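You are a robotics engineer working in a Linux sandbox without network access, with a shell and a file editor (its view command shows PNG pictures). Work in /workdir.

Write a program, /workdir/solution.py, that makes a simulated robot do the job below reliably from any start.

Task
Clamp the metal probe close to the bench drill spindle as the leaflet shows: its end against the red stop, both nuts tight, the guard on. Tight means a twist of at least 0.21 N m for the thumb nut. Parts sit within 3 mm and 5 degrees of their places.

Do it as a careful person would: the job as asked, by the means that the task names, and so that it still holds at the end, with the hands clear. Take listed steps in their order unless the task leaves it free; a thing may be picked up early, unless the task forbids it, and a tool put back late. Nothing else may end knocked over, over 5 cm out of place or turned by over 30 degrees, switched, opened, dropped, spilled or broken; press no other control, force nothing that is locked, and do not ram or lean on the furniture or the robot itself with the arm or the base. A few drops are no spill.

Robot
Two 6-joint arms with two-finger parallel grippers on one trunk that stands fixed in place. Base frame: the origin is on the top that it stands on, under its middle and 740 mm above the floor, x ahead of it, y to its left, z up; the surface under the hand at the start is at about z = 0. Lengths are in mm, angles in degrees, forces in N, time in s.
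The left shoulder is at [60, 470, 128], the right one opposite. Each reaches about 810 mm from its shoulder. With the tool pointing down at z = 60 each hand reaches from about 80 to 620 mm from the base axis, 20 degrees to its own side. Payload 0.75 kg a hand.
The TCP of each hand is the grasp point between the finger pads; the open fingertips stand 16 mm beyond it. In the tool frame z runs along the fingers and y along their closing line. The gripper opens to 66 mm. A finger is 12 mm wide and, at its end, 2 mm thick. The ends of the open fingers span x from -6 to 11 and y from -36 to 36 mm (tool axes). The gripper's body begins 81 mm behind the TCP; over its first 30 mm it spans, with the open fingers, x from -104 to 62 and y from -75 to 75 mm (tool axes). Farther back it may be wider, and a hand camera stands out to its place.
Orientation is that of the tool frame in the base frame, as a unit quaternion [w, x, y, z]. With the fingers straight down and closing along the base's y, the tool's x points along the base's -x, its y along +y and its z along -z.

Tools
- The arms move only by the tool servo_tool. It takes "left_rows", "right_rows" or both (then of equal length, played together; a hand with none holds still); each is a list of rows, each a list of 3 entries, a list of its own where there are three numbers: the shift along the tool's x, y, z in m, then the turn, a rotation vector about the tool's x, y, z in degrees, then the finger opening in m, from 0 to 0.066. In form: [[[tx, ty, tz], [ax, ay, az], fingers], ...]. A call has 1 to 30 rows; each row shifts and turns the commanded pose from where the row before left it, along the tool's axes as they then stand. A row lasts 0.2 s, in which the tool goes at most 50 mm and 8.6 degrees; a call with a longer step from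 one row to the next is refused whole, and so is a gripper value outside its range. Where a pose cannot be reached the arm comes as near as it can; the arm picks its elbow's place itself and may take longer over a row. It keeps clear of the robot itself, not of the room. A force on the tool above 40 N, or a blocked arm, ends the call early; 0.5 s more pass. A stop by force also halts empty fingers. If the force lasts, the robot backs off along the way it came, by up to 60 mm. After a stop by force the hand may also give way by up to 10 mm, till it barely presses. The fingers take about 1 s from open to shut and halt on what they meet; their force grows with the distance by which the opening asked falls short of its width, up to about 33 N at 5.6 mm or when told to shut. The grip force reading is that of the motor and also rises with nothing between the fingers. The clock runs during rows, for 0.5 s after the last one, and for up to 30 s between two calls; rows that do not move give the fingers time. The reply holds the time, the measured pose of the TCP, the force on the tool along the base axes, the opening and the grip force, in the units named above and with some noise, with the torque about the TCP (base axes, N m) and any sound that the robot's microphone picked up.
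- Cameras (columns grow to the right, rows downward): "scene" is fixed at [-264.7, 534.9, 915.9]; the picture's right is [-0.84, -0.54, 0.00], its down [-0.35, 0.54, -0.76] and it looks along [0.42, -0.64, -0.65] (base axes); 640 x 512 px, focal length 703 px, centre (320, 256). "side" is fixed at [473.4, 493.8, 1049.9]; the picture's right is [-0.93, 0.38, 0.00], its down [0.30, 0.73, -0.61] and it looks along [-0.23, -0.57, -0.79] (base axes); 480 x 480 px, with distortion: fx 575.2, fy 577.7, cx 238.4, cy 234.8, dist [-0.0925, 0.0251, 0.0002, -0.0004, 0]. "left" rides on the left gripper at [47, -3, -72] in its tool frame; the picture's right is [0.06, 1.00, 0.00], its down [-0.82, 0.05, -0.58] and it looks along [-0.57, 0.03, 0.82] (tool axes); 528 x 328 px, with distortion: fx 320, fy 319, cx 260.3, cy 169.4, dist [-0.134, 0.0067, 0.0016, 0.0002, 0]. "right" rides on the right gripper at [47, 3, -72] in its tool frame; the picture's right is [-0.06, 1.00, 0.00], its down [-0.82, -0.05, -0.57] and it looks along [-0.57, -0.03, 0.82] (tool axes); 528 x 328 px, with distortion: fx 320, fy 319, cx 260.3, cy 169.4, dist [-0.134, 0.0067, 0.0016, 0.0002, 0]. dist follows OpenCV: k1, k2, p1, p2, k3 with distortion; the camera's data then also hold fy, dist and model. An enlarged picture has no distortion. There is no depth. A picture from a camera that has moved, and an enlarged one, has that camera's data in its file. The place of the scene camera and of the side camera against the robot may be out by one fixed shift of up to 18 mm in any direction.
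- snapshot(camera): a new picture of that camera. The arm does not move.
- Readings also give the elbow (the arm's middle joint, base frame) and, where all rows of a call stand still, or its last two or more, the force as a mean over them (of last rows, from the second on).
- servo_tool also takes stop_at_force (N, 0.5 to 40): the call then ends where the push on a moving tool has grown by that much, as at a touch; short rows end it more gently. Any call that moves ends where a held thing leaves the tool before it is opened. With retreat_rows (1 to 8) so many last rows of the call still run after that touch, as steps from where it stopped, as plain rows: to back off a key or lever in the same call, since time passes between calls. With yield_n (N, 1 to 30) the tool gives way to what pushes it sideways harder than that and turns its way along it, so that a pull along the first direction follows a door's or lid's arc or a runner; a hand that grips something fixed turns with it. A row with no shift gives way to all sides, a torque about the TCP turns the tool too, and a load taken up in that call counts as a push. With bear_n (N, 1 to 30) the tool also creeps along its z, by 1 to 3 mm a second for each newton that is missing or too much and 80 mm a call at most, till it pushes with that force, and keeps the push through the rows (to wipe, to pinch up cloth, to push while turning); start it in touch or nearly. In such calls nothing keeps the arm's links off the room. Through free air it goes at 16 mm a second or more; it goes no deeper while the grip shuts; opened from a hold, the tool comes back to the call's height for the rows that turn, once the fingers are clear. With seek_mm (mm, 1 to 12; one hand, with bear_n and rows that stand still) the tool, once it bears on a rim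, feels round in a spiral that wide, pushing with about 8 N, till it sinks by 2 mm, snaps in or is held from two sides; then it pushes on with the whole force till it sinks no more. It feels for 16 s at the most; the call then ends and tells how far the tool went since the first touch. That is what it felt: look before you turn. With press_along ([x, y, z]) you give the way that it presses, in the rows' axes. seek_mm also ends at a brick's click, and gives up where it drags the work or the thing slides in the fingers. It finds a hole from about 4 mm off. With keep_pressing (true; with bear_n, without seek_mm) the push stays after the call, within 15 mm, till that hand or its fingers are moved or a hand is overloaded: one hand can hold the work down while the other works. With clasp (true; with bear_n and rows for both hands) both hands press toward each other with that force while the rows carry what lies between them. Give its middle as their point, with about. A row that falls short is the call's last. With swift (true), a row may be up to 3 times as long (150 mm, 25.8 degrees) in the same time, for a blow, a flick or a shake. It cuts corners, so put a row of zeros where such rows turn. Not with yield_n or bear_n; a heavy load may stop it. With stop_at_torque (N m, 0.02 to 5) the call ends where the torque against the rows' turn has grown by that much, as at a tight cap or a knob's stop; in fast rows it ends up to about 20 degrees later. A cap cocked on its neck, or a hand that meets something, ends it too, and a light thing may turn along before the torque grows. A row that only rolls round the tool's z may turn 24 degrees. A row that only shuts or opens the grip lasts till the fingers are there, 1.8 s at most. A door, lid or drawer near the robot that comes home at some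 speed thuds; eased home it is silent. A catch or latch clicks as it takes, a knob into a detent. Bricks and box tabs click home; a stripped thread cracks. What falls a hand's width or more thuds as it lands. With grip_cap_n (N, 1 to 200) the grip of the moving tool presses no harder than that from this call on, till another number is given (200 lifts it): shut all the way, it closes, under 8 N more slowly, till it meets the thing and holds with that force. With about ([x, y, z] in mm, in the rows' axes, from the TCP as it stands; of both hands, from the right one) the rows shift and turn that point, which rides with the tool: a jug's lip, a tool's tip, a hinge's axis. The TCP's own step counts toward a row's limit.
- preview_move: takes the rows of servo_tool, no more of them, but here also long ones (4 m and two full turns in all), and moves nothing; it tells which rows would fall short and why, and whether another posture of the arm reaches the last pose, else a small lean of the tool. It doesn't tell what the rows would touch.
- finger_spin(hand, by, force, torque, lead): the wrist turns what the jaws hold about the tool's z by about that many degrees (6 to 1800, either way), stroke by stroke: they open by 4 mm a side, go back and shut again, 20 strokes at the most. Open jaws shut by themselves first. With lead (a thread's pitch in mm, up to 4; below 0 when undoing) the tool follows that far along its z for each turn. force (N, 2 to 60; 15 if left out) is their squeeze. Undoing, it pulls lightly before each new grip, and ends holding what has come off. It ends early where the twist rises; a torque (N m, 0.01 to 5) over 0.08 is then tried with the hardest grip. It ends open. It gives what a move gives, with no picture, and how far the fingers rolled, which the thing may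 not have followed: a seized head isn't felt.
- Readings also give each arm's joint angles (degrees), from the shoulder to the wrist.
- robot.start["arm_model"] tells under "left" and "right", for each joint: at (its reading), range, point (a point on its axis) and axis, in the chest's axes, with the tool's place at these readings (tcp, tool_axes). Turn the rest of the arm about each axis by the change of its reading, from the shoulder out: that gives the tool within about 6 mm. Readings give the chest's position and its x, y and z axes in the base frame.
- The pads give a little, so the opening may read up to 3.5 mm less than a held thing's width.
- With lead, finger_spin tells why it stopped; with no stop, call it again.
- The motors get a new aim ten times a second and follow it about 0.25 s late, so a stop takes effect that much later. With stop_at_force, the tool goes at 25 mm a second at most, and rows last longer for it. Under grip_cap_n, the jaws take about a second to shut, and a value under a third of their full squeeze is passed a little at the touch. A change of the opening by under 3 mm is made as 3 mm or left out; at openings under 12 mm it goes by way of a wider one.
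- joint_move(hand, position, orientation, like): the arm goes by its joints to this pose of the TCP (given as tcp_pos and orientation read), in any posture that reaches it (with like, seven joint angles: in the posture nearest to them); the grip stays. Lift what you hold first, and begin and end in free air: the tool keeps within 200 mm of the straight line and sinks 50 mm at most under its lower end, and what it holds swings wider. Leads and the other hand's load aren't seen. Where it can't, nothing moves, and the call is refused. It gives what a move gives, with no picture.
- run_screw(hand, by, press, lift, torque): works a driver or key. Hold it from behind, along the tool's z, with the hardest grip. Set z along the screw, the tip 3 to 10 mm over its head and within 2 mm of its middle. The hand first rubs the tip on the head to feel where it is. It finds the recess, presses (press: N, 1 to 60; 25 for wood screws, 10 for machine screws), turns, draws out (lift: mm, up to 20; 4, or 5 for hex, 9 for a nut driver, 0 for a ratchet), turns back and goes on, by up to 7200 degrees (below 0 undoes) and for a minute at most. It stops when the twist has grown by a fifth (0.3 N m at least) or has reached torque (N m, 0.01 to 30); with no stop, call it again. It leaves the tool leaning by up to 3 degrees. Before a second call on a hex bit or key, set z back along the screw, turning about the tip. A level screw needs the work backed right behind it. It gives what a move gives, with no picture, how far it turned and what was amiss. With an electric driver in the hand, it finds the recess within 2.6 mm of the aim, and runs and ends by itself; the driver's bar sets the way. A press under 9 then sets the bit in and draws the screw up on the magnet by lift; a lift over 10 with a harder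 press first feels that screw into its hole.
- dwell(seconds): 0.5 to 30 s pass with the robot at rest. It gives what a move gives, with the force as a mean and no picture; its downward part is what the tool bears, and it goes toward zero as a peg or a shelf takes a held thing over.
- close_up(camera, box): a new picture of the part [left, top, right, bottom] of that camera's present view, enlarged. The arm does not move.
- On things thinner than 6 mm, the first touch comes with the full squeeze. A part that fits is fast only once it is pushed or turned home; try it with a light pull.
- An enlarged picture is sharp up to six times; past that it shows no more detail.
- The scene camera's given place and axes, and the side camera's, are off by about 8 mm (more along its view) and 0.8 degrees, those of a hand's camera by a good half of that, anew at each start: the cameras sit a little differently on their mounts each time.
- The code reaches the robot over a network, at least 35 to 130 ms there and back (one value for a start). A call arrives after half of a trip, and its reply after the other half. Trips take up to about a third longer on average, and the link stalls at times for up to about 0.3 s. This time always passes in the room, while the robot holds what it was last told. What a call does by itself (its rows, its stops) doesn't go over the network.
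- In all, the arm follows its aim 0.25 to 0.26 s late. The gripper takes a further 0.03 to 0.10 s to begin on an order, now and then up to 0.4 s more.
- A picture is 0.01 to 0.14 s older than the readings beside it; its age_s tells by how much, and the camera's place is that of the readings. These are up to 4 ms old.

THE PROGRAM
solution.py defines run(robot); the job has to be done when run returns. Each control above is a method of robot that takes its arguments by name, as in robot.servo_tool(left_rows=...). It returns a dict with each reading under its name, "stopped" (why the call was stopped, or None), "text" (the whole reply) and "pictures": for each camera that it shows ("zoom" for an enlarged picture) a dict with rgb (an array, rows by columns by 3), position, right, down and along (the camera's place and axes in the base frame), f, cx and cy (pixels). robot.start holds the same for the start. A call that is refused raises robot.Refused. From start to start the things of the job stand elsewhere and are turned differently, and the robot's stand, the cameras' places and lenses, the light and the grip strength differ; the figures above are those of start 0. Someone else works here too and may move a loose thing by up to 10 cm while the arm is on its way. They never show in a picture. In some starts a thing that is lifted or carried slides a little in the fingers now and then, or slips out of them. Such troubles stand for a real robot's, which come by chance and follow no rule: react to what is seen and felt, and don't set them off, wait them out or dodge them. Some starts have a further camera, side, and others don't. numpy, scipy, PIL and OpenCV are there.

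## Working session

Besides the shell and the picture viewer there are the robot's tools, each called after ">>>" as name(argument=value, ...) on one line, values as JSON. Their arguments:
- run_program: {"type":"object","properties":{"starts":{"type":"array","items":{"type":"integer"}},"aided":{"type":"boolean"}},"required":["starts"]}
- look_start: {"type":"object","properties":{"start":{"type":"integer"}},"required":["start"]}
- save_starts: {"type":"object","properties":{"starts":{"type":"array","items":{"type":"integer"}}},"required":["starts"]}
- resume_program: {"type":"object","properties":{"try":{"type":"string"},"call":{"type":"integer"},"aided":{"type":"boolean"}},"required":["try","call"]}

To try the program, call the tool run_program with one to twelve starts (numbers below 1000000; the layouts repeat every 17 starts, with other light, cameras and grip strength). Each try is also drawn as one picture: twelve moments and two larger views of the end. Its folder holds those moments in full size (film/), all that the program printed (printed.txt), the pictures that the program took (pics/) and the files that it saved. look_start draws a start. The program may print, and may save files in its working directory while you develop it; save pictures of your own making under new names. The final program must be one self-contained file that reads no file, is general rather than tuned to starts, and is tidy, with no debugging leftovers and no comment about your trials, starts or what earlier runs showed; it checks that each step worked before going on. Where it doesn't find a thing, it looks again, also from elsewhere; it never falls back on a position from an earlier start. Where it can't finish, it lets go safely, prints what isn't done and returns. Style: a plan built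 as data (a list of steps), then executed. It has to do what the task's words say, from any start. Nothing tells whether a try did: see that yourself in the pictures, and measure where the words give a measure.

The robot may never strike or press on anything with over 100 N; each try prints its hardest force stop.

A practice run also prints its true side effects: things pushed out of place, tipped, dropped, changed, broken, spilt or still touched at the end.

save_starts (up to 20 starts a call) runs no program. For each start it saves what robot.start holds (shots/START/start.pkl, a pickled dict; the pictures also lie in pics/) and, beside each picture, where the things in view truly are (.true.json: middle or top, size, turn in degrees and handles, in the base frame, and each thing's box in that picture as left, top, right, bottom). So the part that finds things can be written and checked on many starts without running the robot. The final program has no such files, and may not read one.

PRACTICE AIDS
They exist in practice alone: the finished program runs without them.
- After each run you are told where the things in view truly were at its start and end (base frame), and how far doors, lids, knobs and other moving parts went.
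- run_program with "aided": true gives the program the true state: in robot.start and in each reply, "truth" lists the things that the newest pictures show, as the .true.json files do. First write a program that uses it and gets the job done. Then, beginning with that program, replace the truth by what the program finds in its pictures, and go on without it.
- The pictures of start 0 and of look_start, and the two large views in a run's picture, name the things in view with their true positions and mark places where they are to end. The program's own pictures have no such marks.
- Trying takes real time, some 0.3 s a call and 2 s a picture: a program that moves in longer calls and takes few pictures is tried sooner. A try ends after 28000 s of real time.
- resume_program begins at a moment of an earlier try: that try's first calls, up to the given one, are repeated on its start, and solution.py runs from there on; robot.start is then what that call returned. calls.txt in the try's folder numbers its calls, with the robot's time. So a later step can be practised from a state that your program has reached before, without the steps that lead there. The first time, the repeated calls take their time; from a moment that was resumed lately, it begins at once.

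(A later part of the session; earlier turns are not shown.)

```bash
cd /workdir; wc -l src/*.py dev/hooks.py; cat dev/mk.sh; cat dev/hooks.py
```

```text
   111 src/10_geom.py
   142 src/20_shape.py
   125 src/30_models.py
    72 src/35_kinds.py
   165 src/40_view.py
   244 src/45_find.py
   131 src/50_kin.py
   150 src/60_room.py
   223 src/70_arm.py
   287 src/80_bench.py
   168 src/85_choose.py
   564 src/90_job.py
    70 dev/hooks.py
  2452 total
#!/bin/bash
cd /workdir
if [ "$1" = final ]; then cat src/[0-9]*.py | grep -v '#dev$' > solution.py
elif [ -z "$1" ]; then cat src/[0-9]*.py dev/hooks.py > solution.py
else cat src/[0-9]*.py dev/hooks.py "$@" > solution.py; fi
python3 -m py_compile solution.py && echo built $(wc -l < solution.py)
import pickle, time, copy
np.set_printoptions(precision=2, suppress=True, linewidth=220)
DEV = {'dumps': [], 'last': '', 'states': {}, 'calls': 0, 'state': None, 'until': 99, 't0': time.time()}
def log(*a):
    DEV['last'] = ' '.join(str(x) for x in a)[:60]
    print(*a)
class Counted:
    def __init__(self, robot):
        self._r = robot
        self.start = DEV['state']['start'] if DEV['state'] else robot.start
        self.Refused = robot.Refused
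    def __getattr__(self, name):
        f = getattr(self._r, name)
        def g(*a, **k):
            DEV['calls'] += 1
            r = f(*a, **k)
            if isinstance(r, dict) and r.get('truth'): DEV['truth'] = r['truth']
            return r
        return g
def dump(view, tool, arm):
    room = arm.room
    pic = {k: v for k, v in view.picture.items()}
    pic['rgb'] = cv2.imencode('.jpg', np.asarray(pic['rgb'], np.uint8)[..., ::-1], [cv2.IMWRITE_JPEG_QUALITY, 97, cv2.IMWRITE_JPEG_SAMPLING_FACTOR, cv2.IMWRITE_JPEG_SAMPLING_FACTOR_444])[1]
    DEV['dumps'].append(dict(pic=pic, pose=view.pose, tool=tool, width=arm.width, tag=DEV['last'], clock=arm.reply['clock'],
        plate=arm.calibration.plate, held=arm.held and arm.held.kind.name, in_hand=arm.in_hand, mount=arm.calibration.mount,
        fixed={k: v.pose for k, v in room.fixed.items()},
        parts=[(p.kind.name, p.pose, p.mounted, p is arm.held) for p in room.parts]))
    print('      #%d' % (len(DEV['dumps']) - 1), end=' ')
def truth(arm, name):
    t = DEV.get('truth') or []
    return [{k: v for k, v in x.items() if k not in ('name', 'size', 'box', 'foot_top_z')} for x in t if isinstance(x, dict) and x.get('name') == name and x['centre'][2] > 30] or str(t)[:300]
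def wanted_steps(robot):
    return range(11)
def light(reply):
    out = {k: v for k, v in reply.items() if k != 'pictures'}
    out['pictures'] = {c: {k: v for k, v in p.items() if k != 'rgb'} for c, p in (reply.get('pictures') or {}).items()}
    return out
def save_state(bench, key):
    arm, room = bench.arm, bench.room
    DEV['states'][key] = copy.deepcopy(dict(calls=DEV['calls'], start=light(bench.arm.robot.start), key=key,
        arm={k: getattr(arm, k) for k in ('aim', 'opening', 'goal', 'sag', 'drag', 'in_hand', 'home')}, reply=light(arm.reply),
        values=arm.calibration.values, sights=arm.calibration.sights, floor=room.floor,
        fixed={k: (v.points.astype(np.float32), v.bodies, v.pose) for k, v in room.fixed.items()},
        parts=[(KINDS.index(p.kind), p.pose, p.merit, p.mounted, p is arm.held) for p in room.parts]))
    print('\n===== state', key, 'call', DEV['calls'], 'clock', arm.reply['clock'], 'real', round(time.time() - DEV['t0']), 'cpu', round(time.process_time()))
def load_state(bench):
    s = DEV['state']
    if not s:
        return None
    arm, room = bench.arm, bench.room
    for k, v in s['arm'].items(): setattr(arm, k, v)
    arm.reply = s['reply']; DEV['calls'] = s['calls']
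    arm.calibration.values, arm.calibration.sights, room.floor = s['values'], s['sights'], s['floor']
    room.fixed = {k: Solid(*v) for k, v in s['fixed'].items()}
    for k, pose, merit, mounted, held in s['parts']:
        p = Part(KINDS[k], pose, merit); p.mounted = mounted; room.parts.append(p)
        if held: arm.held = p
    return s['key']
def save_dumps():
    pickle.dump(DEV['dumps'], open('dumps.pkl', 'wb'))
    pickle.dump(DEV['states'], open('states.pkl', 'wb'))
    print('\n' + ' ' * 3000)
_run = run
def run(robot):
    try:
        _run(Counted(robot))
    except Exception:
        import traceback; print(traceback.format_exc())
    finally:
        save_dumps()
```

```bash
cd /workdir; cat src/90_job.py
```

```text
# --------------------------------------------------------------------------- handling parts


class Fitter:
    """Takes parts up and puts them where they belong."""

    TRIES = 10
    TIGHT = 0.28  # N m beyond what the arm reads while a nut runs free

    def __init__(self, bench):
        self.bench, self.arm, self.room = bench, bench.arm, bench.room
        self.chooser = Chooser(bench)
        self.grasp, self.origin = None, None
        self.doubts = []

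    @property
    def hold(self):
        """The grasp as it has turned out."""
        return self.grasp._replace(tool=inv(self.arm.in_hand))

    # ----- measuring

    def views_of(self, part):
        view = self.arm.look()
        return [view, self.arm.zoom(view, carry(part.pose, part.kind.shape.points))]

    def measure(self, part):
        """Fit a part that lies loose; tell how far it is from where it was thought to be."""
        views, blockers = self.views_of(part), self.room.bodies(part, self.room.fixed.get('rest'))
        if part.kind is PROBE:
            fit, flipped = fit_probe(views, [part.pose], [4, 4, 0.1, 0.1, 0.1, 4], blockers), False
        else:
            others = [shift(*5 * way) @ part.pose for way in ring(6)]
            others += [spun(part.pose, part.kind.middle, angle) for angle in (-16, -8, 8, 16)]
            for guesses in ([part.pose], [part.pose, *others]):
                fit, flipped = fit_any_way_up(part.kind, views, guesses, [4, 4, 0.7, 1, 1, 8], blockers)
                if fit.score > (0.66 if part.kind is STRAP else 0.56) and not flipped:
                    break
        moved_by = np.linalg.norm(carry(fit.pose, part.kind.middle) - part.middle)
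        log('  measure', untwist(fit.pose), round(fit.score, 2), round(moved_by, 1), 'FLIPPED' * flipped)  #dev
        if fit.score < 0.42:
            return np.inf
        part.pose, part.merit = laid_flat(part.kind, fit.pose), Bench.SURE
        if flipped:
            raise Trouble(f'the {part.kind.name} lies the other way round')
        part.pose = raised(part.pose, carry(fit.pose, part.kind.middle)[2] - part.middle[2])
        return moved_by

    def range_probe(self, probe):
        """One view does not tell how high a thin rod lies: take two, side by side."""
        arm, here, views = self.arm, self.arm.bound_for, []
        for side in (-1, 1):
            poses = [raised(here, 25) @ shift(y=aside * side) for aside in (30, 20, 10, 0)]
            arm.travel(next((pose for pose in poses if arm.space().ease([pose]) > 0), here))
            views.append(arm.look())
        arm.travel(here)
        rays = carry(probe.pose, [-PROBE_HALF * EZ, PROBE_HALF * EZ]) - probe.seen_from
        blockers = self.room.bodies(probe, self.room.fixed.get('rest'))
        for levels in ([(z, z) for z in range(2, 52, 6)], itertools.permutations(range(2, 52, 8), 2)):
            ends = [probe.seen_from + rays * ((np.array(pair) - probe.seen_from[2]) / rays[:, 2])[:, None] for pair in levels]
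            guesses = [probe.pose, *(probe_pose((a + b) / 2, b - a) for a, b in ends)]
            fit = fit_probe(views, guesses, [5, 5, 5, 4, 4, 4], blockers)
            log('  ranged', fit.pose[:3, 3], round(90 - tilt(fit.pose), 1), round(fit.score, 2))  #dev
            if fit.score > 0.45:
                break
        else:
            return np.inf
        level, along = fit.pose[2, 3], fit.pose[:3, 2]
        for usual in (PROBE_RADIUS, PROBE_RADIUS + PROBE.level, PLATE_HEIGHT + PROBE_HEIGHT):
            if abs(level - usual) < 3 and abs(along[2]) < 0.035:
                level, along = usual, along * [1, 1, 0]
        probe.pose = probe_pose((*fit.pose[:2, 3], level), along)
        probe.pose = probe.pose @ shift(z=probe_slide(views, probe.pose) or 0.0)
        probe.seen_from = views[-1].eye
        if level == PROBE_RADIUS + PROBE.level:
            self.room.fixed['rest'] = Solid.of(PROBE_REST, probe.pose, 5)
        return 0.0

    def measure_held(self):
        """Fit the part in the fingers; tell how far it has slid."""
        arm, part = self.arm, self.arm.held
        part.pose = arm.pose @ arm.in_hand
        views = self.views_of(part)
        tool = views[0].pose @ inv(arm.calibration.mount)
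        for view in views:
            view.blockers = moved(finger_planes(round(arm.width + 2)), tool)
            view.pose = views[0].pose
        guess = tool @ arm.in_hand
        fit = self.fit_held_probe(views, guess) if part.kind is PROBE else self.fit_held(views, guess, tool)
        change = untwist(inv(guess) @ fit.pose)
        log('  held', change, round(fit.score, 2), 'width', arm.width)  #dev
        self.bench.sight_plate(views[0])
        if fit.score < 0.3:
            return np.inf
        arm.in_hand, part.pose = inv(tool) @ fit.pose, fit.pose
        return np.linalg.norm(change[:3]) + 0.3 * np.linalg.norm(change[3:])

    def fit_held(self, views, guess, tool):
        """Where a part does not show as it should, try it slid in the fingers, and then swung round in them."""
        shape, doubt = self.arm.held.kind.shape, in_axes([2, 1, 2, 1.5, 3, 1.5], self.arm.in_hand)
        pivot, best = carry(inv(guess) @ tool, TIP - 2 * EZ), Fit(guess)
        for slides in ([(0, 0, 0)], itertools.product((-4, 0, 4), (-3, 0, 4, 8), (-12, 0, 12)),
                       itertools.product((0,), (0, 4), [*range(-84, -20, 12), *range(24, 90, 12)])):
            poses = [shift(*aside * tool[:3, 0] - down * EZ) @ turned(guess, pivot, pitch * tool[:3, 1])
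                     for aside, down, pitch in slides]
            fit = max((fit_shape(shape, views, pose, doubt, 2.0) for pose in poses), key=lambda f: f.score * f.support)
            if len(poses) > 1:
                fit = fit_shape(shape, views, fit.pose, doubt, 2.0)
            if fit.score > best.score + 0.06:
                best = fit
            if best.score > 0.56:
                break
        return best

    def fit_held_probe(self, views, guess):
        """An end that shows much nearer than it should tells that the probe has sunk in the fingers."""
        fit = best_fit(PROBE.shape, views, [guess], [1, 0.05, 0.05, 0.05, 0.05, 1.5], 2.0)
        slide = probe_slide(views, fit.pose) or 0.0
        log('  slide', round(slide, 1))  #dev
        ends = carry(fit.pose, [PROBE_HALF * EZ, -PROBE_HALF * EZ])
        sight = ends[np.argmax(ends @ views[0].pose[:3, 2])] - views[0].eye
        sunk = slide * (sight @ fit.pose[:3, 2]) * sight[2] / (sight[:2] @ sight[:2])
        fit.pose = fit.pose @ shift(z=slide) if abs(slide) < 2 else raised(fit.pose, -np.clip(sunk, 0, 10))
        return fit

    def sits(self, step, part):
        """Whether the camera shows a part in its place."""
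        goal = nearest(part.kind.alike(self.bench.plate @ step.goal), part.pose)
        if part.kind is PROBE:
            return self.probe_sits(part, goal)
        views, blockers = self.views_of(part), self.room.bodies(part)
        fit, _ = fit_any_way_up(part.kind, views, [goal, part.pose], [2, 2, 2, 2, 2, 3], blockers)
        off = untwist(inv(goal) @ fit.pose)
        log('  result', off, round(fit.score, 2))  #dev
        if fit.score > 0.42:
            part.pose = fit.pose
        return fit.score > 0.42 and np.all(np.abs(off[:3]) < (3.4, 3.4, 2.8)) and np.abs(off[3:]).max() < 5

    def probe_sits(self, probe, goal):
        """Whether the probe lies along the grooves, with its end at the stop."""
        stop = next(part for part in self.room.parts if part.kind is STOP and part.mounted)
        views, blockers = self.views_of(stop), self.room.bodies(probe, stop)
        at_stop = fit_shape(STOP.shape, views, stop.pose, [2, 2, 0.05, 0.05, 0.05, 0.05], 2.0,
                            blockers + moved(probe.bodies, goal))
        goal = shift(*(at_stop.pose - stop.pose)[:3, 3]) @ goal
        fit = best_fit(PROBE.shape, views[:1], [goal], [3, 0.05, 0.05, 0.05, 0.05, 2], 2.0, blockers)
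        off, slide = untwist(inv(goal) @ fit.pose), probe_slide(views, fit.pose)
        log('  result', off, round(fit.score, 2), 'end', slide, 'stop', (at_stop.pose - stop.pose)[:3, 3], round(at_stop.score, 2))  #dev
        probe.seen_from = views[0].eye
        return (fit.score > 0.4 and abs(off[0]) < 2 and np.abs(off[3:]).max() < 1.5
                and slide is not None and abs(slide) < 1.8)

    # ----- taking up and putting down

    def pick(self, part, grasp, tool):
        """Look at a part from close by, take it, and lift it."""
        arm, name = self.arm, part.kind.name
        self.chooser.shunned.append(tool)
        arm.opening = FULL_OPENING
        arm.travel(back(tool, STANDOFF))
        if (self.range_probe(part) if part.kind is PROBE else self.measure(part)) > 12:
            self.bench.find_again(part)
            raise Trouble(f'the {name} is not where it was')
        tool = nearest(grasp.sides(part.kind, part.pose) or [tool], tool)
        if self.chooser.space(grasp, part, part.pose).ease([tool, back(tool, 20)]) < -4:
            raise Trouble(f'the {name} lies otherwise than it seemed to')
        try:
            tool = self.close_on(part, grasp, tool)
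        except Trouble:
            arm.grip(grasp.opening)
            arm.glide(back(tool, STANDOFF))
            raise
        self.chooser.shunned.pop()
        arm.glide(raised(tool, self.bench.lift(part)), pace=6)
        if self.measure_held() == np.inf:
            self.put_back()
            raise Trouble(f'the {name} does not show in the fingers as it should')

    def close_on(self, part, grasp, tool):
        """Bring the fingers round a part and shut them; give the pose of the tool there."""
        arm, before = self.arm, part.pose
        arm.opening = grasp.opening
        arm.settle(back(tool, 22), tool[:3, 2], tolerance=min(1.5, (grasp.opening - grasp.pinch.width) / 6))
        if self.measure(part) > 3:
            raise Trouble(f'the {part.kind.name} has moved')
        tool = part.pose @ inv(before) @ tool
        square = nearest(grasp.square.sides(part.kind, part.pose) or [tool], tool) if grasp.swivel or grasp.roll else tool
        arm.glide(tool, pace=4)
        above = carry(arm.pose, TIP)[2] - carry(tool, TIP)[2]
        if above > 0.6:
            arm.glide(raised(tool, -min(above, 2.0)))
        log('  at grasp', untwist(inv(tool) @ arm.pose), carry(arm.pose, TIP), round(above, 1))  #dev
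        arm.grip(0)
        log('  gripped', arm.width, arm.reply['right_finger_force'], untwist(inv(tool) @ arm.pose))  #dev
        if not max(grasp.pinch.width - 3.5, 0.4) < arm.width < grasp.pinch.width + 1.5:
            raise Trouble(f'the fingers missed the {part.kind.name}')
        part.pose = nearest(part.kind.alike(part.pose), square @ inv(grasp.tool))
        self.grasp, self.origin = grasp.square, part.pose
        in_hand = inv(arm.pose) @ tool @ inv(square) @ part.pose
        arm.held, arm.held_width = part, arm.width
        arm.in_hand = shift(y=-carry(in_hand, grasp.pinch.point)[1]) @ in_hand  # midway between the fingers
        return tool

    def release(self):
        """Let go, and draw the hand back."""
        arm = self.arm
        arm.held.pose, arm.held = arm.pose @ arm.in_hand, None
        arm.grip(self.grasp.opening)
        arm.glide(back(arm.bound_for, STANDOFF), pace=10)

    def set_down(self, pose):
        """Put the held part on the bench at this pose; where it hangs askew, lower it till the bench bears it."""
        arm, part = self.arm, self.arm.held
        tool = self.chooser.best_side(part, pose, self.grasp)[1]
        if tool is None:
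            raise Trouble(f'the {part.kind.name} cannot be put down there')
        pose, hanging = tool @ inv(self.grasp.tool), min(np.ptp(part.points, axis=0).max() / 2, 35)
        arm.travel(raised(tool, HOVER + hanging))
        shows = self.measure_held() < np.inf
        flat = pose @ inv(arm.in_hand)
        if shows and self.chooser.space(self.grasp).ease([raised(flat, 1.5), raised(flat, HOVER)]) > -2:
            arm.glide(raised(flat, HOVER + hanging / 2), raised(flat, 6))
            arm.glide(raised(flat, -1), pace=4)
        else:
            hanging = max(part.kind.lowest(pose) - part.kind.lowest(tool @ arm.in_hand), 0) if shows else hanging
            for rise in np.linspace(hanging + 3, -1, int(hanging / 3) + 2):
                arm.glide(raised(tool, rise), pace=5)
                log('  touch', round(rise, 1), round((arm.pose - tool)[2, 3] - rise, 1))  #dev
                if (arm.pose - tool)[2, 3] - rise > 5:
                    break
        self.release()
        part.pose, part.seen_from = pose, carry(arm.pose, arm.calibration.mount[:3, 3])

    def put_back(self):
        """Put the held part where it lay, or else on some free spot."""
        part, chooser = self.arm.held, self.chooser
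        spots = self.bench.spots(part)
        poses = itertools.chain([self.origin] * bool(part.kind is PROBE or part.kind.lowest(self.origin) < 2),
                                *(chooser.stations(part, part.kind.rests[number], spots) for number in tippings(part.kind)))
        self.set_down(next((pose for pose in poses if chooser.best_side(part, pose, self.grasp)[0] >= 0), self.origin))

    def fetch(self, step):
        """Take up a part for a step, in a grasp with which it can be put in its place."""
        bench, chooser = self.bench, self.chooser
        bench.search(bench.plate[:3, 3], lambda: [step.kind] * (not bench.loose(step.kind)))
        parts = [part for part in bench.loose(step.kind) if bench.on_plate(part.middle)] or bench.loose(step.kind)
        if not parts:
            raise Trouble(f'no {step.kind.name} is to be seen')
        endings = chooser.endings(step, parts[0])
        for _ in range(5):
            (_, grasp, tool), part = max(((chooser.direct(endings, part, part.pose), part) for part in parts),
                                         key=lambda option: option[0][0])
            if grasp is not None:
                log('direct', part.middle, grasp.lean, grasp.cost)  #dev
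                return self.pick(part, grasp, tool)
            detour = chooser.detour(endings, parts)
            if detour is None:
                break
            part, grasp, tool, put, pose = detour
            log('detour', part.middle, grasp[2:], put.lean, untwist(pose))  #dev
            self.pick(part, grasp, tool)
            self.grasp, parts = put, [part]
            self.set_down(pose)
        for part in parts:
            bench.find_again(part)
        raise Trouble(f'there is no way to hold the {step.kind.name}')

    # ----- fitting

    def height(self, step):
        """How far the held part stands above its place."""
        return (self.arm.pose @ self.arm.in_hand)[2, 3] - (self.bench.plate @ step.goal)[2, 3]

    def line_up(self, step):
        """Bring a part to rest just over its pin; give the tool's pose with the part in its place."""
        arm, bench, loosely = self.arm, self.bench, step._replace(goal=raised(step.goal, 1.5))
        if arm.held is None:
            self.fetch(step)
        ease, tool = self.chooser.place_side(loosely, arm.held, self.hold)
        if ease > -4:
            place = raised(inv(bench.plate) @ tool @ arm.in_hand, -1.5)
            arm.travel(raised(tool, step.rise + HOVER))
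            for attempt in range(5):
                slid = self.measure_held()
                tool = bench.plate @ place @ inv(arm.in_hand)
                if slid == np.inf or self.chooser.space(self.grasp).ease([raised(tool, 1.5)]) < -4:
                    break
                if attempt == 4 or attempt and slid < 0.9:
                    return tool
                if slid > 3:
                    arm.glide(raised(tool, step.rise + 14))
                arm.settle(raised(tool, step.rise + 4), -EZ, arm.in_hand[:3, 3])
        self.put_back()
        raise Trouble(f'the {step.kind.name} has slid too far in the fingers')

    def lower(self, step, tool, height, past):
        """Push the part down to a height, feeling round for the hole if it halts above; tell if it got past."""
        arm = self.arm
        arm.glide(raised(tool, height), pace=4)
        log('  down', height, round(self.height(step), 1), untwist(inv(tool) @ arm.pose), arm.reply['right_ft_force'])  #dev
        for radius in (1.2, 2.2, 3.2):
            if self.height(step) < past:
                return True
            arm.follow([shift(*radius * way) @ raised(tool, height) for way in [*ring(10), 0 * EX]])
            log('  wiggled', radius, round(self.height(step), 1), untwist(inv(tool) @ arm.pose), arm.reply['right_ft_force'])  #dev
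        return self.height(step) < past

    def slide_on(self, step):
        """Put a part on its pins."""
        arm = self.arm
        tool = self.line_up(step)
        for height, past in [*((entry - 11, entry - 5.5) for entry in step.entries if entry > 11), (-4, 2.5)]:
            if not self.lower(step, tool, height, past):
                arm.glide(raised(tool, step.rise + HOVER))
                raise Trouble(f'the {step.kind.name} does not go onto its pin')
        arm.glide(tool)
        self.leave(step)

    def lay_in(self, step):
        """Lower the probe into the grooves, between the stop and the spindle, and push it to the stop."""
        arm, along = self.arm, self.bench.plate[:3, 1]
        tool = self.line_up(step._replace(goal=shift(y=2.0) @ step.goal))
        arm.glide(raised(tool, -2), pace=3)
        log('  down', untwist(inv(tool) @ arm.pose), arm.reply['right_ft_force'])  #dev
        if self.height(step) > 4:
            arm.glide(raised(tool, step.rise + HOVER))
            self.put_back()
            raise Trouble('the probe does not go down into the grooves')
        arm.glide(shift(*-7 * along) @ raised(tool, -1), pace=1.5)
        log('  slid', untwist(inv(tool) @ arm.pose), arm.reply['right_ft_force'])  #dev
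        self.leave(step)

    def push_home(self, step):
        """Before the probe is clamped, see that it still touches the stop; slide it there if it does not."""
        arm, probe = self.arm, next(part for part in self.room.parts if part.kind is PROBE and part.mounted)
        endings = self.chooser.endings(step, probe)
        for _ in range(4 if endings else 0):
            grasp = endings[0][2]
            tool = self.chooser.place_side(step, probe, grasp)[1]
            arm.opening = FULL_OPENING
            arm.travel(back(tool, STANDOFF))
            if self.confirm(step, probe):
                return
            arm.travel(back(tool, STANDOFF))
            arm.opening = grasp.opening
            arm.settle(back(tool, 22), tool[:3, 2])
            arm.glide(tool, pace=4)
            arm.grip(0)
            arm.glide(shift(*-6 * self.bench.plate[:3, 1]) @ tool, pace=1.5)
            arm.grip(grasp.opening)
            arm.glide(back(arm.bound_for, STANDOFF), pace=10)
        self.doubts.append('the pictures do not show that the probe touches the stop')

    def leave(self, step):
        """Let the part go and see that it is in its place."""
        part = self.arm.held
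        self.release()
        if not self.confirm(step, part):
            raise Trouble(f'the {part.kind.name} does not sit in its place')

    def confirm(self, step, part):
        """Look, if need be from elsewhere, whether a part is in its place."""
        self.arm.grip(FULL_OPENING)
        bearing, goal = heading(self.arm.pose @ inv(DOWN)), self.bench.plate @ step.goal
        for aside in (0, 30, -30):
            if aside:
                self.bench.look_at(carry(goal, part.kind.middle), 170, bearing + aside, (15, 30, 0))
            if self.sits(step, part):
                part.pose, part.mounted = goal, True
                return True
        return False

    # ----- screwing

    def longest_stroke(self, step, nut):
        """The longest free clockwise stroke round a nut: its angle, the grasp, and the tool's pose at its start."""
        goal, options = self.bench.plate @ step.goal, []
        for grasp in grasps(NUT):
            if grasp.pinch is NUT.pinches[0] and abs(grasp.lean - step.lean) <= 10:
                space = self.chooser.space(grasp, nut)
                tools = [goal @ turn(z=-angle) @ grasp.tool for angle in range(0, 360, 5)]
                free = [space.ease([tool, raised(tool, step.rise + 4)]) > 3 for tool in tools]
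                for first, tool in enumerate(tools):
                    count = [*np.roll(free, -first)[:34], False].index(False) - 1
                    if count > 0 and space.ease([back(tool, STANDOFF)]) > 0:
                        options.append((5 * count, grasp, tool))
        if not options:
            raise Trouble('there is no room to turn the thumb nut')
        return max(options, key=lambda option: option[0] - abs(option[1].lean - step.lean))

    def nut_height(self, step, nut):
        """Look how high a nut stands over its seat; None where it does not show."""
        goal = self.bench.plate @ step.goal
        fit = fit_shape(NUT.shape, self.views_of(nut), nut.pose, [1, 1, 3, 2, 2, 1], 2.0, self.room.bodies(nut))
        log('  nut', untwist(inv(goal) @ fit.pose), round(fit.score, 2), truth(self.arm, 'thumb nut'))  #dev
        return (inv(goal) @ fit.pose)[2, 3] if fit.score > 0.45 else None

    def twist_on(self, nut):
        """The torque with which a nut resists being turned clockwise."""
        reply, side = self.arm.reply, self.arm.side
        lever = (self.arm.pose - nut.pose)[:3, 3] / 1000
        return reply[f'{side}_wrist_torque'][2] + np.cross(lever, reply[f'{side}_ft_force'])[2]

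    def tighten(self, step):
        """Run a nut down stroke by stroke, and once it is on its seat turn it on till it is tight."""
        arm, goal = self.arm, self.bench.plate @ step.goal
        nut = min((part for part in self.room.parts if part.kind is NUT),
                  key=lambda part: np.linalg.norm((part.pose - goal)[:2, 3]))
        angle, grasp, start = self.longest_stroke(step, nut)
        axis, height = inv(grasp.tool)[:3, 3], (inv(goal) @ nut.pose)[2, 3]
        log('  stroke', angle, grasp.lean, arm.chain.joints(start))  #dev

        def at(turned_by, rise):
            return raised(spun(start, axis, -turned_by), rise)

        arm.opening = grasp.opening
        arm.travel(back(at(0, height), STANDOFF))
        self.bench.sight_plate(arm.look())
        start = self.bench.plate @ inv(goal @ inv(step.goal)) @ start
        arm.settle(back(at(0, height), 15), start[:3, 2], axis)
        arm.glide(at(0, height), pace=4)
        idle, seated, tight = [], False, False
        for count in range(int(14 * 360 / angle)):
            if seated or count % 4 == 0:
                seen = self.nut_height(step, nut)
                height = max(height if seen is None else seen, -0.5)
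                seated = height < (2.0 if seated else 0.3)  # the jaws may slip over the nut's corners with no stop
            arm.opening = 0.0
            if seated:
                poses = [at(a, height) for a in np.arange(0, min(angle, 44), 2.0)]
                tight, seated = self.draw_tight(nut, poses, np.median(idle or [0.1])), False
            else:
                press, stroke = 3 if height > step.rise - 1.5 else 1, angle if height > 1.2 else min(angle, 90)
                poses = [at(a, height - press) for a in np.linspace(0, stroke, int(stroke / 8) + 2)[1:]]
                seated = bool(arm.follow([arm.bound_for, *poses], stop_at_torque=0.3 if height > 1.2 else 0.22))
                idle += [] if seated else [self.twist_on(nut)]
                log('  turned', count, arm.reply['clock'], round(height, 1), arm.width, round(self.twist_on(nut), 2), arm.reply['right_wrist_torque'], arm.reply['right_ft_force'])  #dev
            if abs(arm.width - grasp.pinch.width) > 4:
                tight = None
            reached = np.clip(angle / 2 + wrap(heading(start @ inv(arm.pose)) - angle / 2), 0, angle)
            height -= PITCH * reached / 360
            nut.pose = raised(self.bench.plate @ step.goal, height)
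            arm.grip(grasp.opening)
            arm.follow([at(a, height) for a in [*np.linspace(reached, 0, int(reached / 20) + 2)[1:], 0]], swift=True)
            arm.learn_sag(0.3)
            if tight is not False:
                break
        self.nut_height(step, nut)  #dev
        arm.glide(back(arm.bound_for, STANDOFF), pace=10)
        if not tight:
            raise Trouble('the thumb nut does not come tight')

    def draw_tight(self, nut, poses, idle):
        """Turn a nut through these poses, one by one, till it resists amply; tell if it has resisted enough."""
        most = 0.0
        for pose in poses:
            self.arm.follow([pose] * 3)
            log('  tighter', round(heading(poses[0] @ inv(pose))), round(heading(poses[0] @ inv(self.arm.pose)), 1), round(self.twist_on(nut), 2), round(idle, 2), self.arm.reply['right_wrist_torque'], self.arm.reply['right_ft_force'], self.arm.width)  #dev
            most = max(most, self.twist_on(nut) - max(idle, 0))
            if most > 1.4 * self.TIGHT:
                break
        return bool(most > self.TIGHT)

    # ----- going on after trouble

    def recover(self, step):
        """Look for a part that has left the fingers; tell if it has fallen into its place."""
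        arm, part = self.arm, self.arm.held
        if not arm.slipped:
            return False
        part.pose, arm.held = arm.pose @ arm.in_hand, None
        goal = self.bench.plate @ step.goal
        if np.linalg.norm((part.pose - goal)[:2, 3]) < 8:
            arm.grip(self.grasp.opening)
            arm.glide(back(arm.bound_for, STANDOFF), pace=10)
            if self.confirm(step, part):
                return True
        arm.grip(FULL_OPENING)
        self.bench.find_again(part)
        return False

    def do(self, step):
        """Carry a step out, and try again where it goes wrong."""
        for tries_left in reversed(range(self.TRIES)):
            try:
                return self.recover(step) or step.action(self, step)
            except Trouble as trouble:
                print(f'{step.title}: {trouble}')
                if not tries_left:
                    raise

    def stand_back(self):
        """Put down what the hand holds, and take it clear of the work."""
        arm = self.arm
        try:
            if arm.held is not None and not arm.slipped:
                self.put_back()
        finally:
            arm.held = None
            arm.grip(FULL_OPENING)
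            arm.travel(arm.home)


# --------------------------------------------------------------------------- the job


class Step(NamedTuple):
    title: str
    action: Callable
    kind: Kind
    goal: np.ndarray  # the part's pose on the plate
    entries: tuple  # the heights over its place at which the part meets its pins
    lean: float = 35.0  # the lean of the hand that shows the part best

    @property
    def rise(self):
        return self.entries[0]


def on_studs(title, action, kind, level, pins, lean=35.0):
    return [Step(f'{title} {which}', action, kind, shift(STUD_X, y, level), tuple(top - level for top in pins), lean)
            for which, y in zip(('by the drill', 'by the end stop'), STUD_YS)]


PROBE_PLACE = shift(PROBE_X, STOP_Y + STOP_RADIUS + PROBE_HALF, PROBE_HEIGHT) @ ON_SIDE

PLAN = [
    *on_studs('Fit the cradle', Fitter.slide_on, CRADLE, 0.0, (STUD_HEIGHT, GUIDE_HEIGHT)),
    Step('Fit the end stop', Fitter.slide_on, STOP, shift(PROBE_X, STOP_Y), (STOP_PIN_HEIGHT,), lean=0.0),
    Step('Lay the probe in', Fitter.lay_in, PROBE, PROBE_PLACE, (16,), lean=10.0),
    *on_studs('Fit the strap', Fitter.slide_on, STRAP, 25.5, (STUD_HEIGHT, GUIDE_HEIGHT), lean=20.0),
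    *on_studs('Fit the collar', Fitter.slide_on, COLLAR, 35.5, (STUD_HEIGHT,), lean=15.0),
    *on_studs('Put on the thumb nut', Fitter.slide_on, NUT, THREAD_HEIGHT, (STUD_HEIGHT,)),
    Step('See that the probe is at the stop', Fitter.push_home, PROBE, PROBE_PLACE, (16,), lean=10.0),
    *on_studs('Tighten the thumb nut', Fitter.tighten, NUT, 44.5, (THREAD_HEIGHT,)),
    Step('Fit the guard', Fitter.slide_on, GUARD, shift(GUARD_X, GUARD_Y), (GUARD_PIN_HEIGHT,), lean=45.0),
]


def run(robot):
    bench = Bench(robot)
    fitter = Fitter(bench)
    left = list(PLAN)
    first = load_state(bench)  #dev
    left = left[first or 0:]  #dev
    if first is not None: bench.survey = lambda: None  #dev
    try:
        bench.survey()
        while left:
            save_state(bench, len(PLAN) - len(left))  #dev
            if len(PLAN) - len(left) >= DEV['until']: return  #dev
            log('=====', left[0].title)  #dev
            fitter.do(left[0])
            left.pop(0)
    except (Trouble, robot.Refused) as trouble:
        print(f'Giving up: {trouble}')
    save_state(bench, 99)  #dev
    try:
        fitter.stand_back()
    except (Trouble, robot.Refused) as trouble:
        print(f'The hand cannot stand back: {trouble}')
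    undone = [*fitter.doubts, *(step.title for step in left)]
    print('Not done: ' + '; '.join(undone) if undone else 'The probe is clamped and the guard is on.')
```

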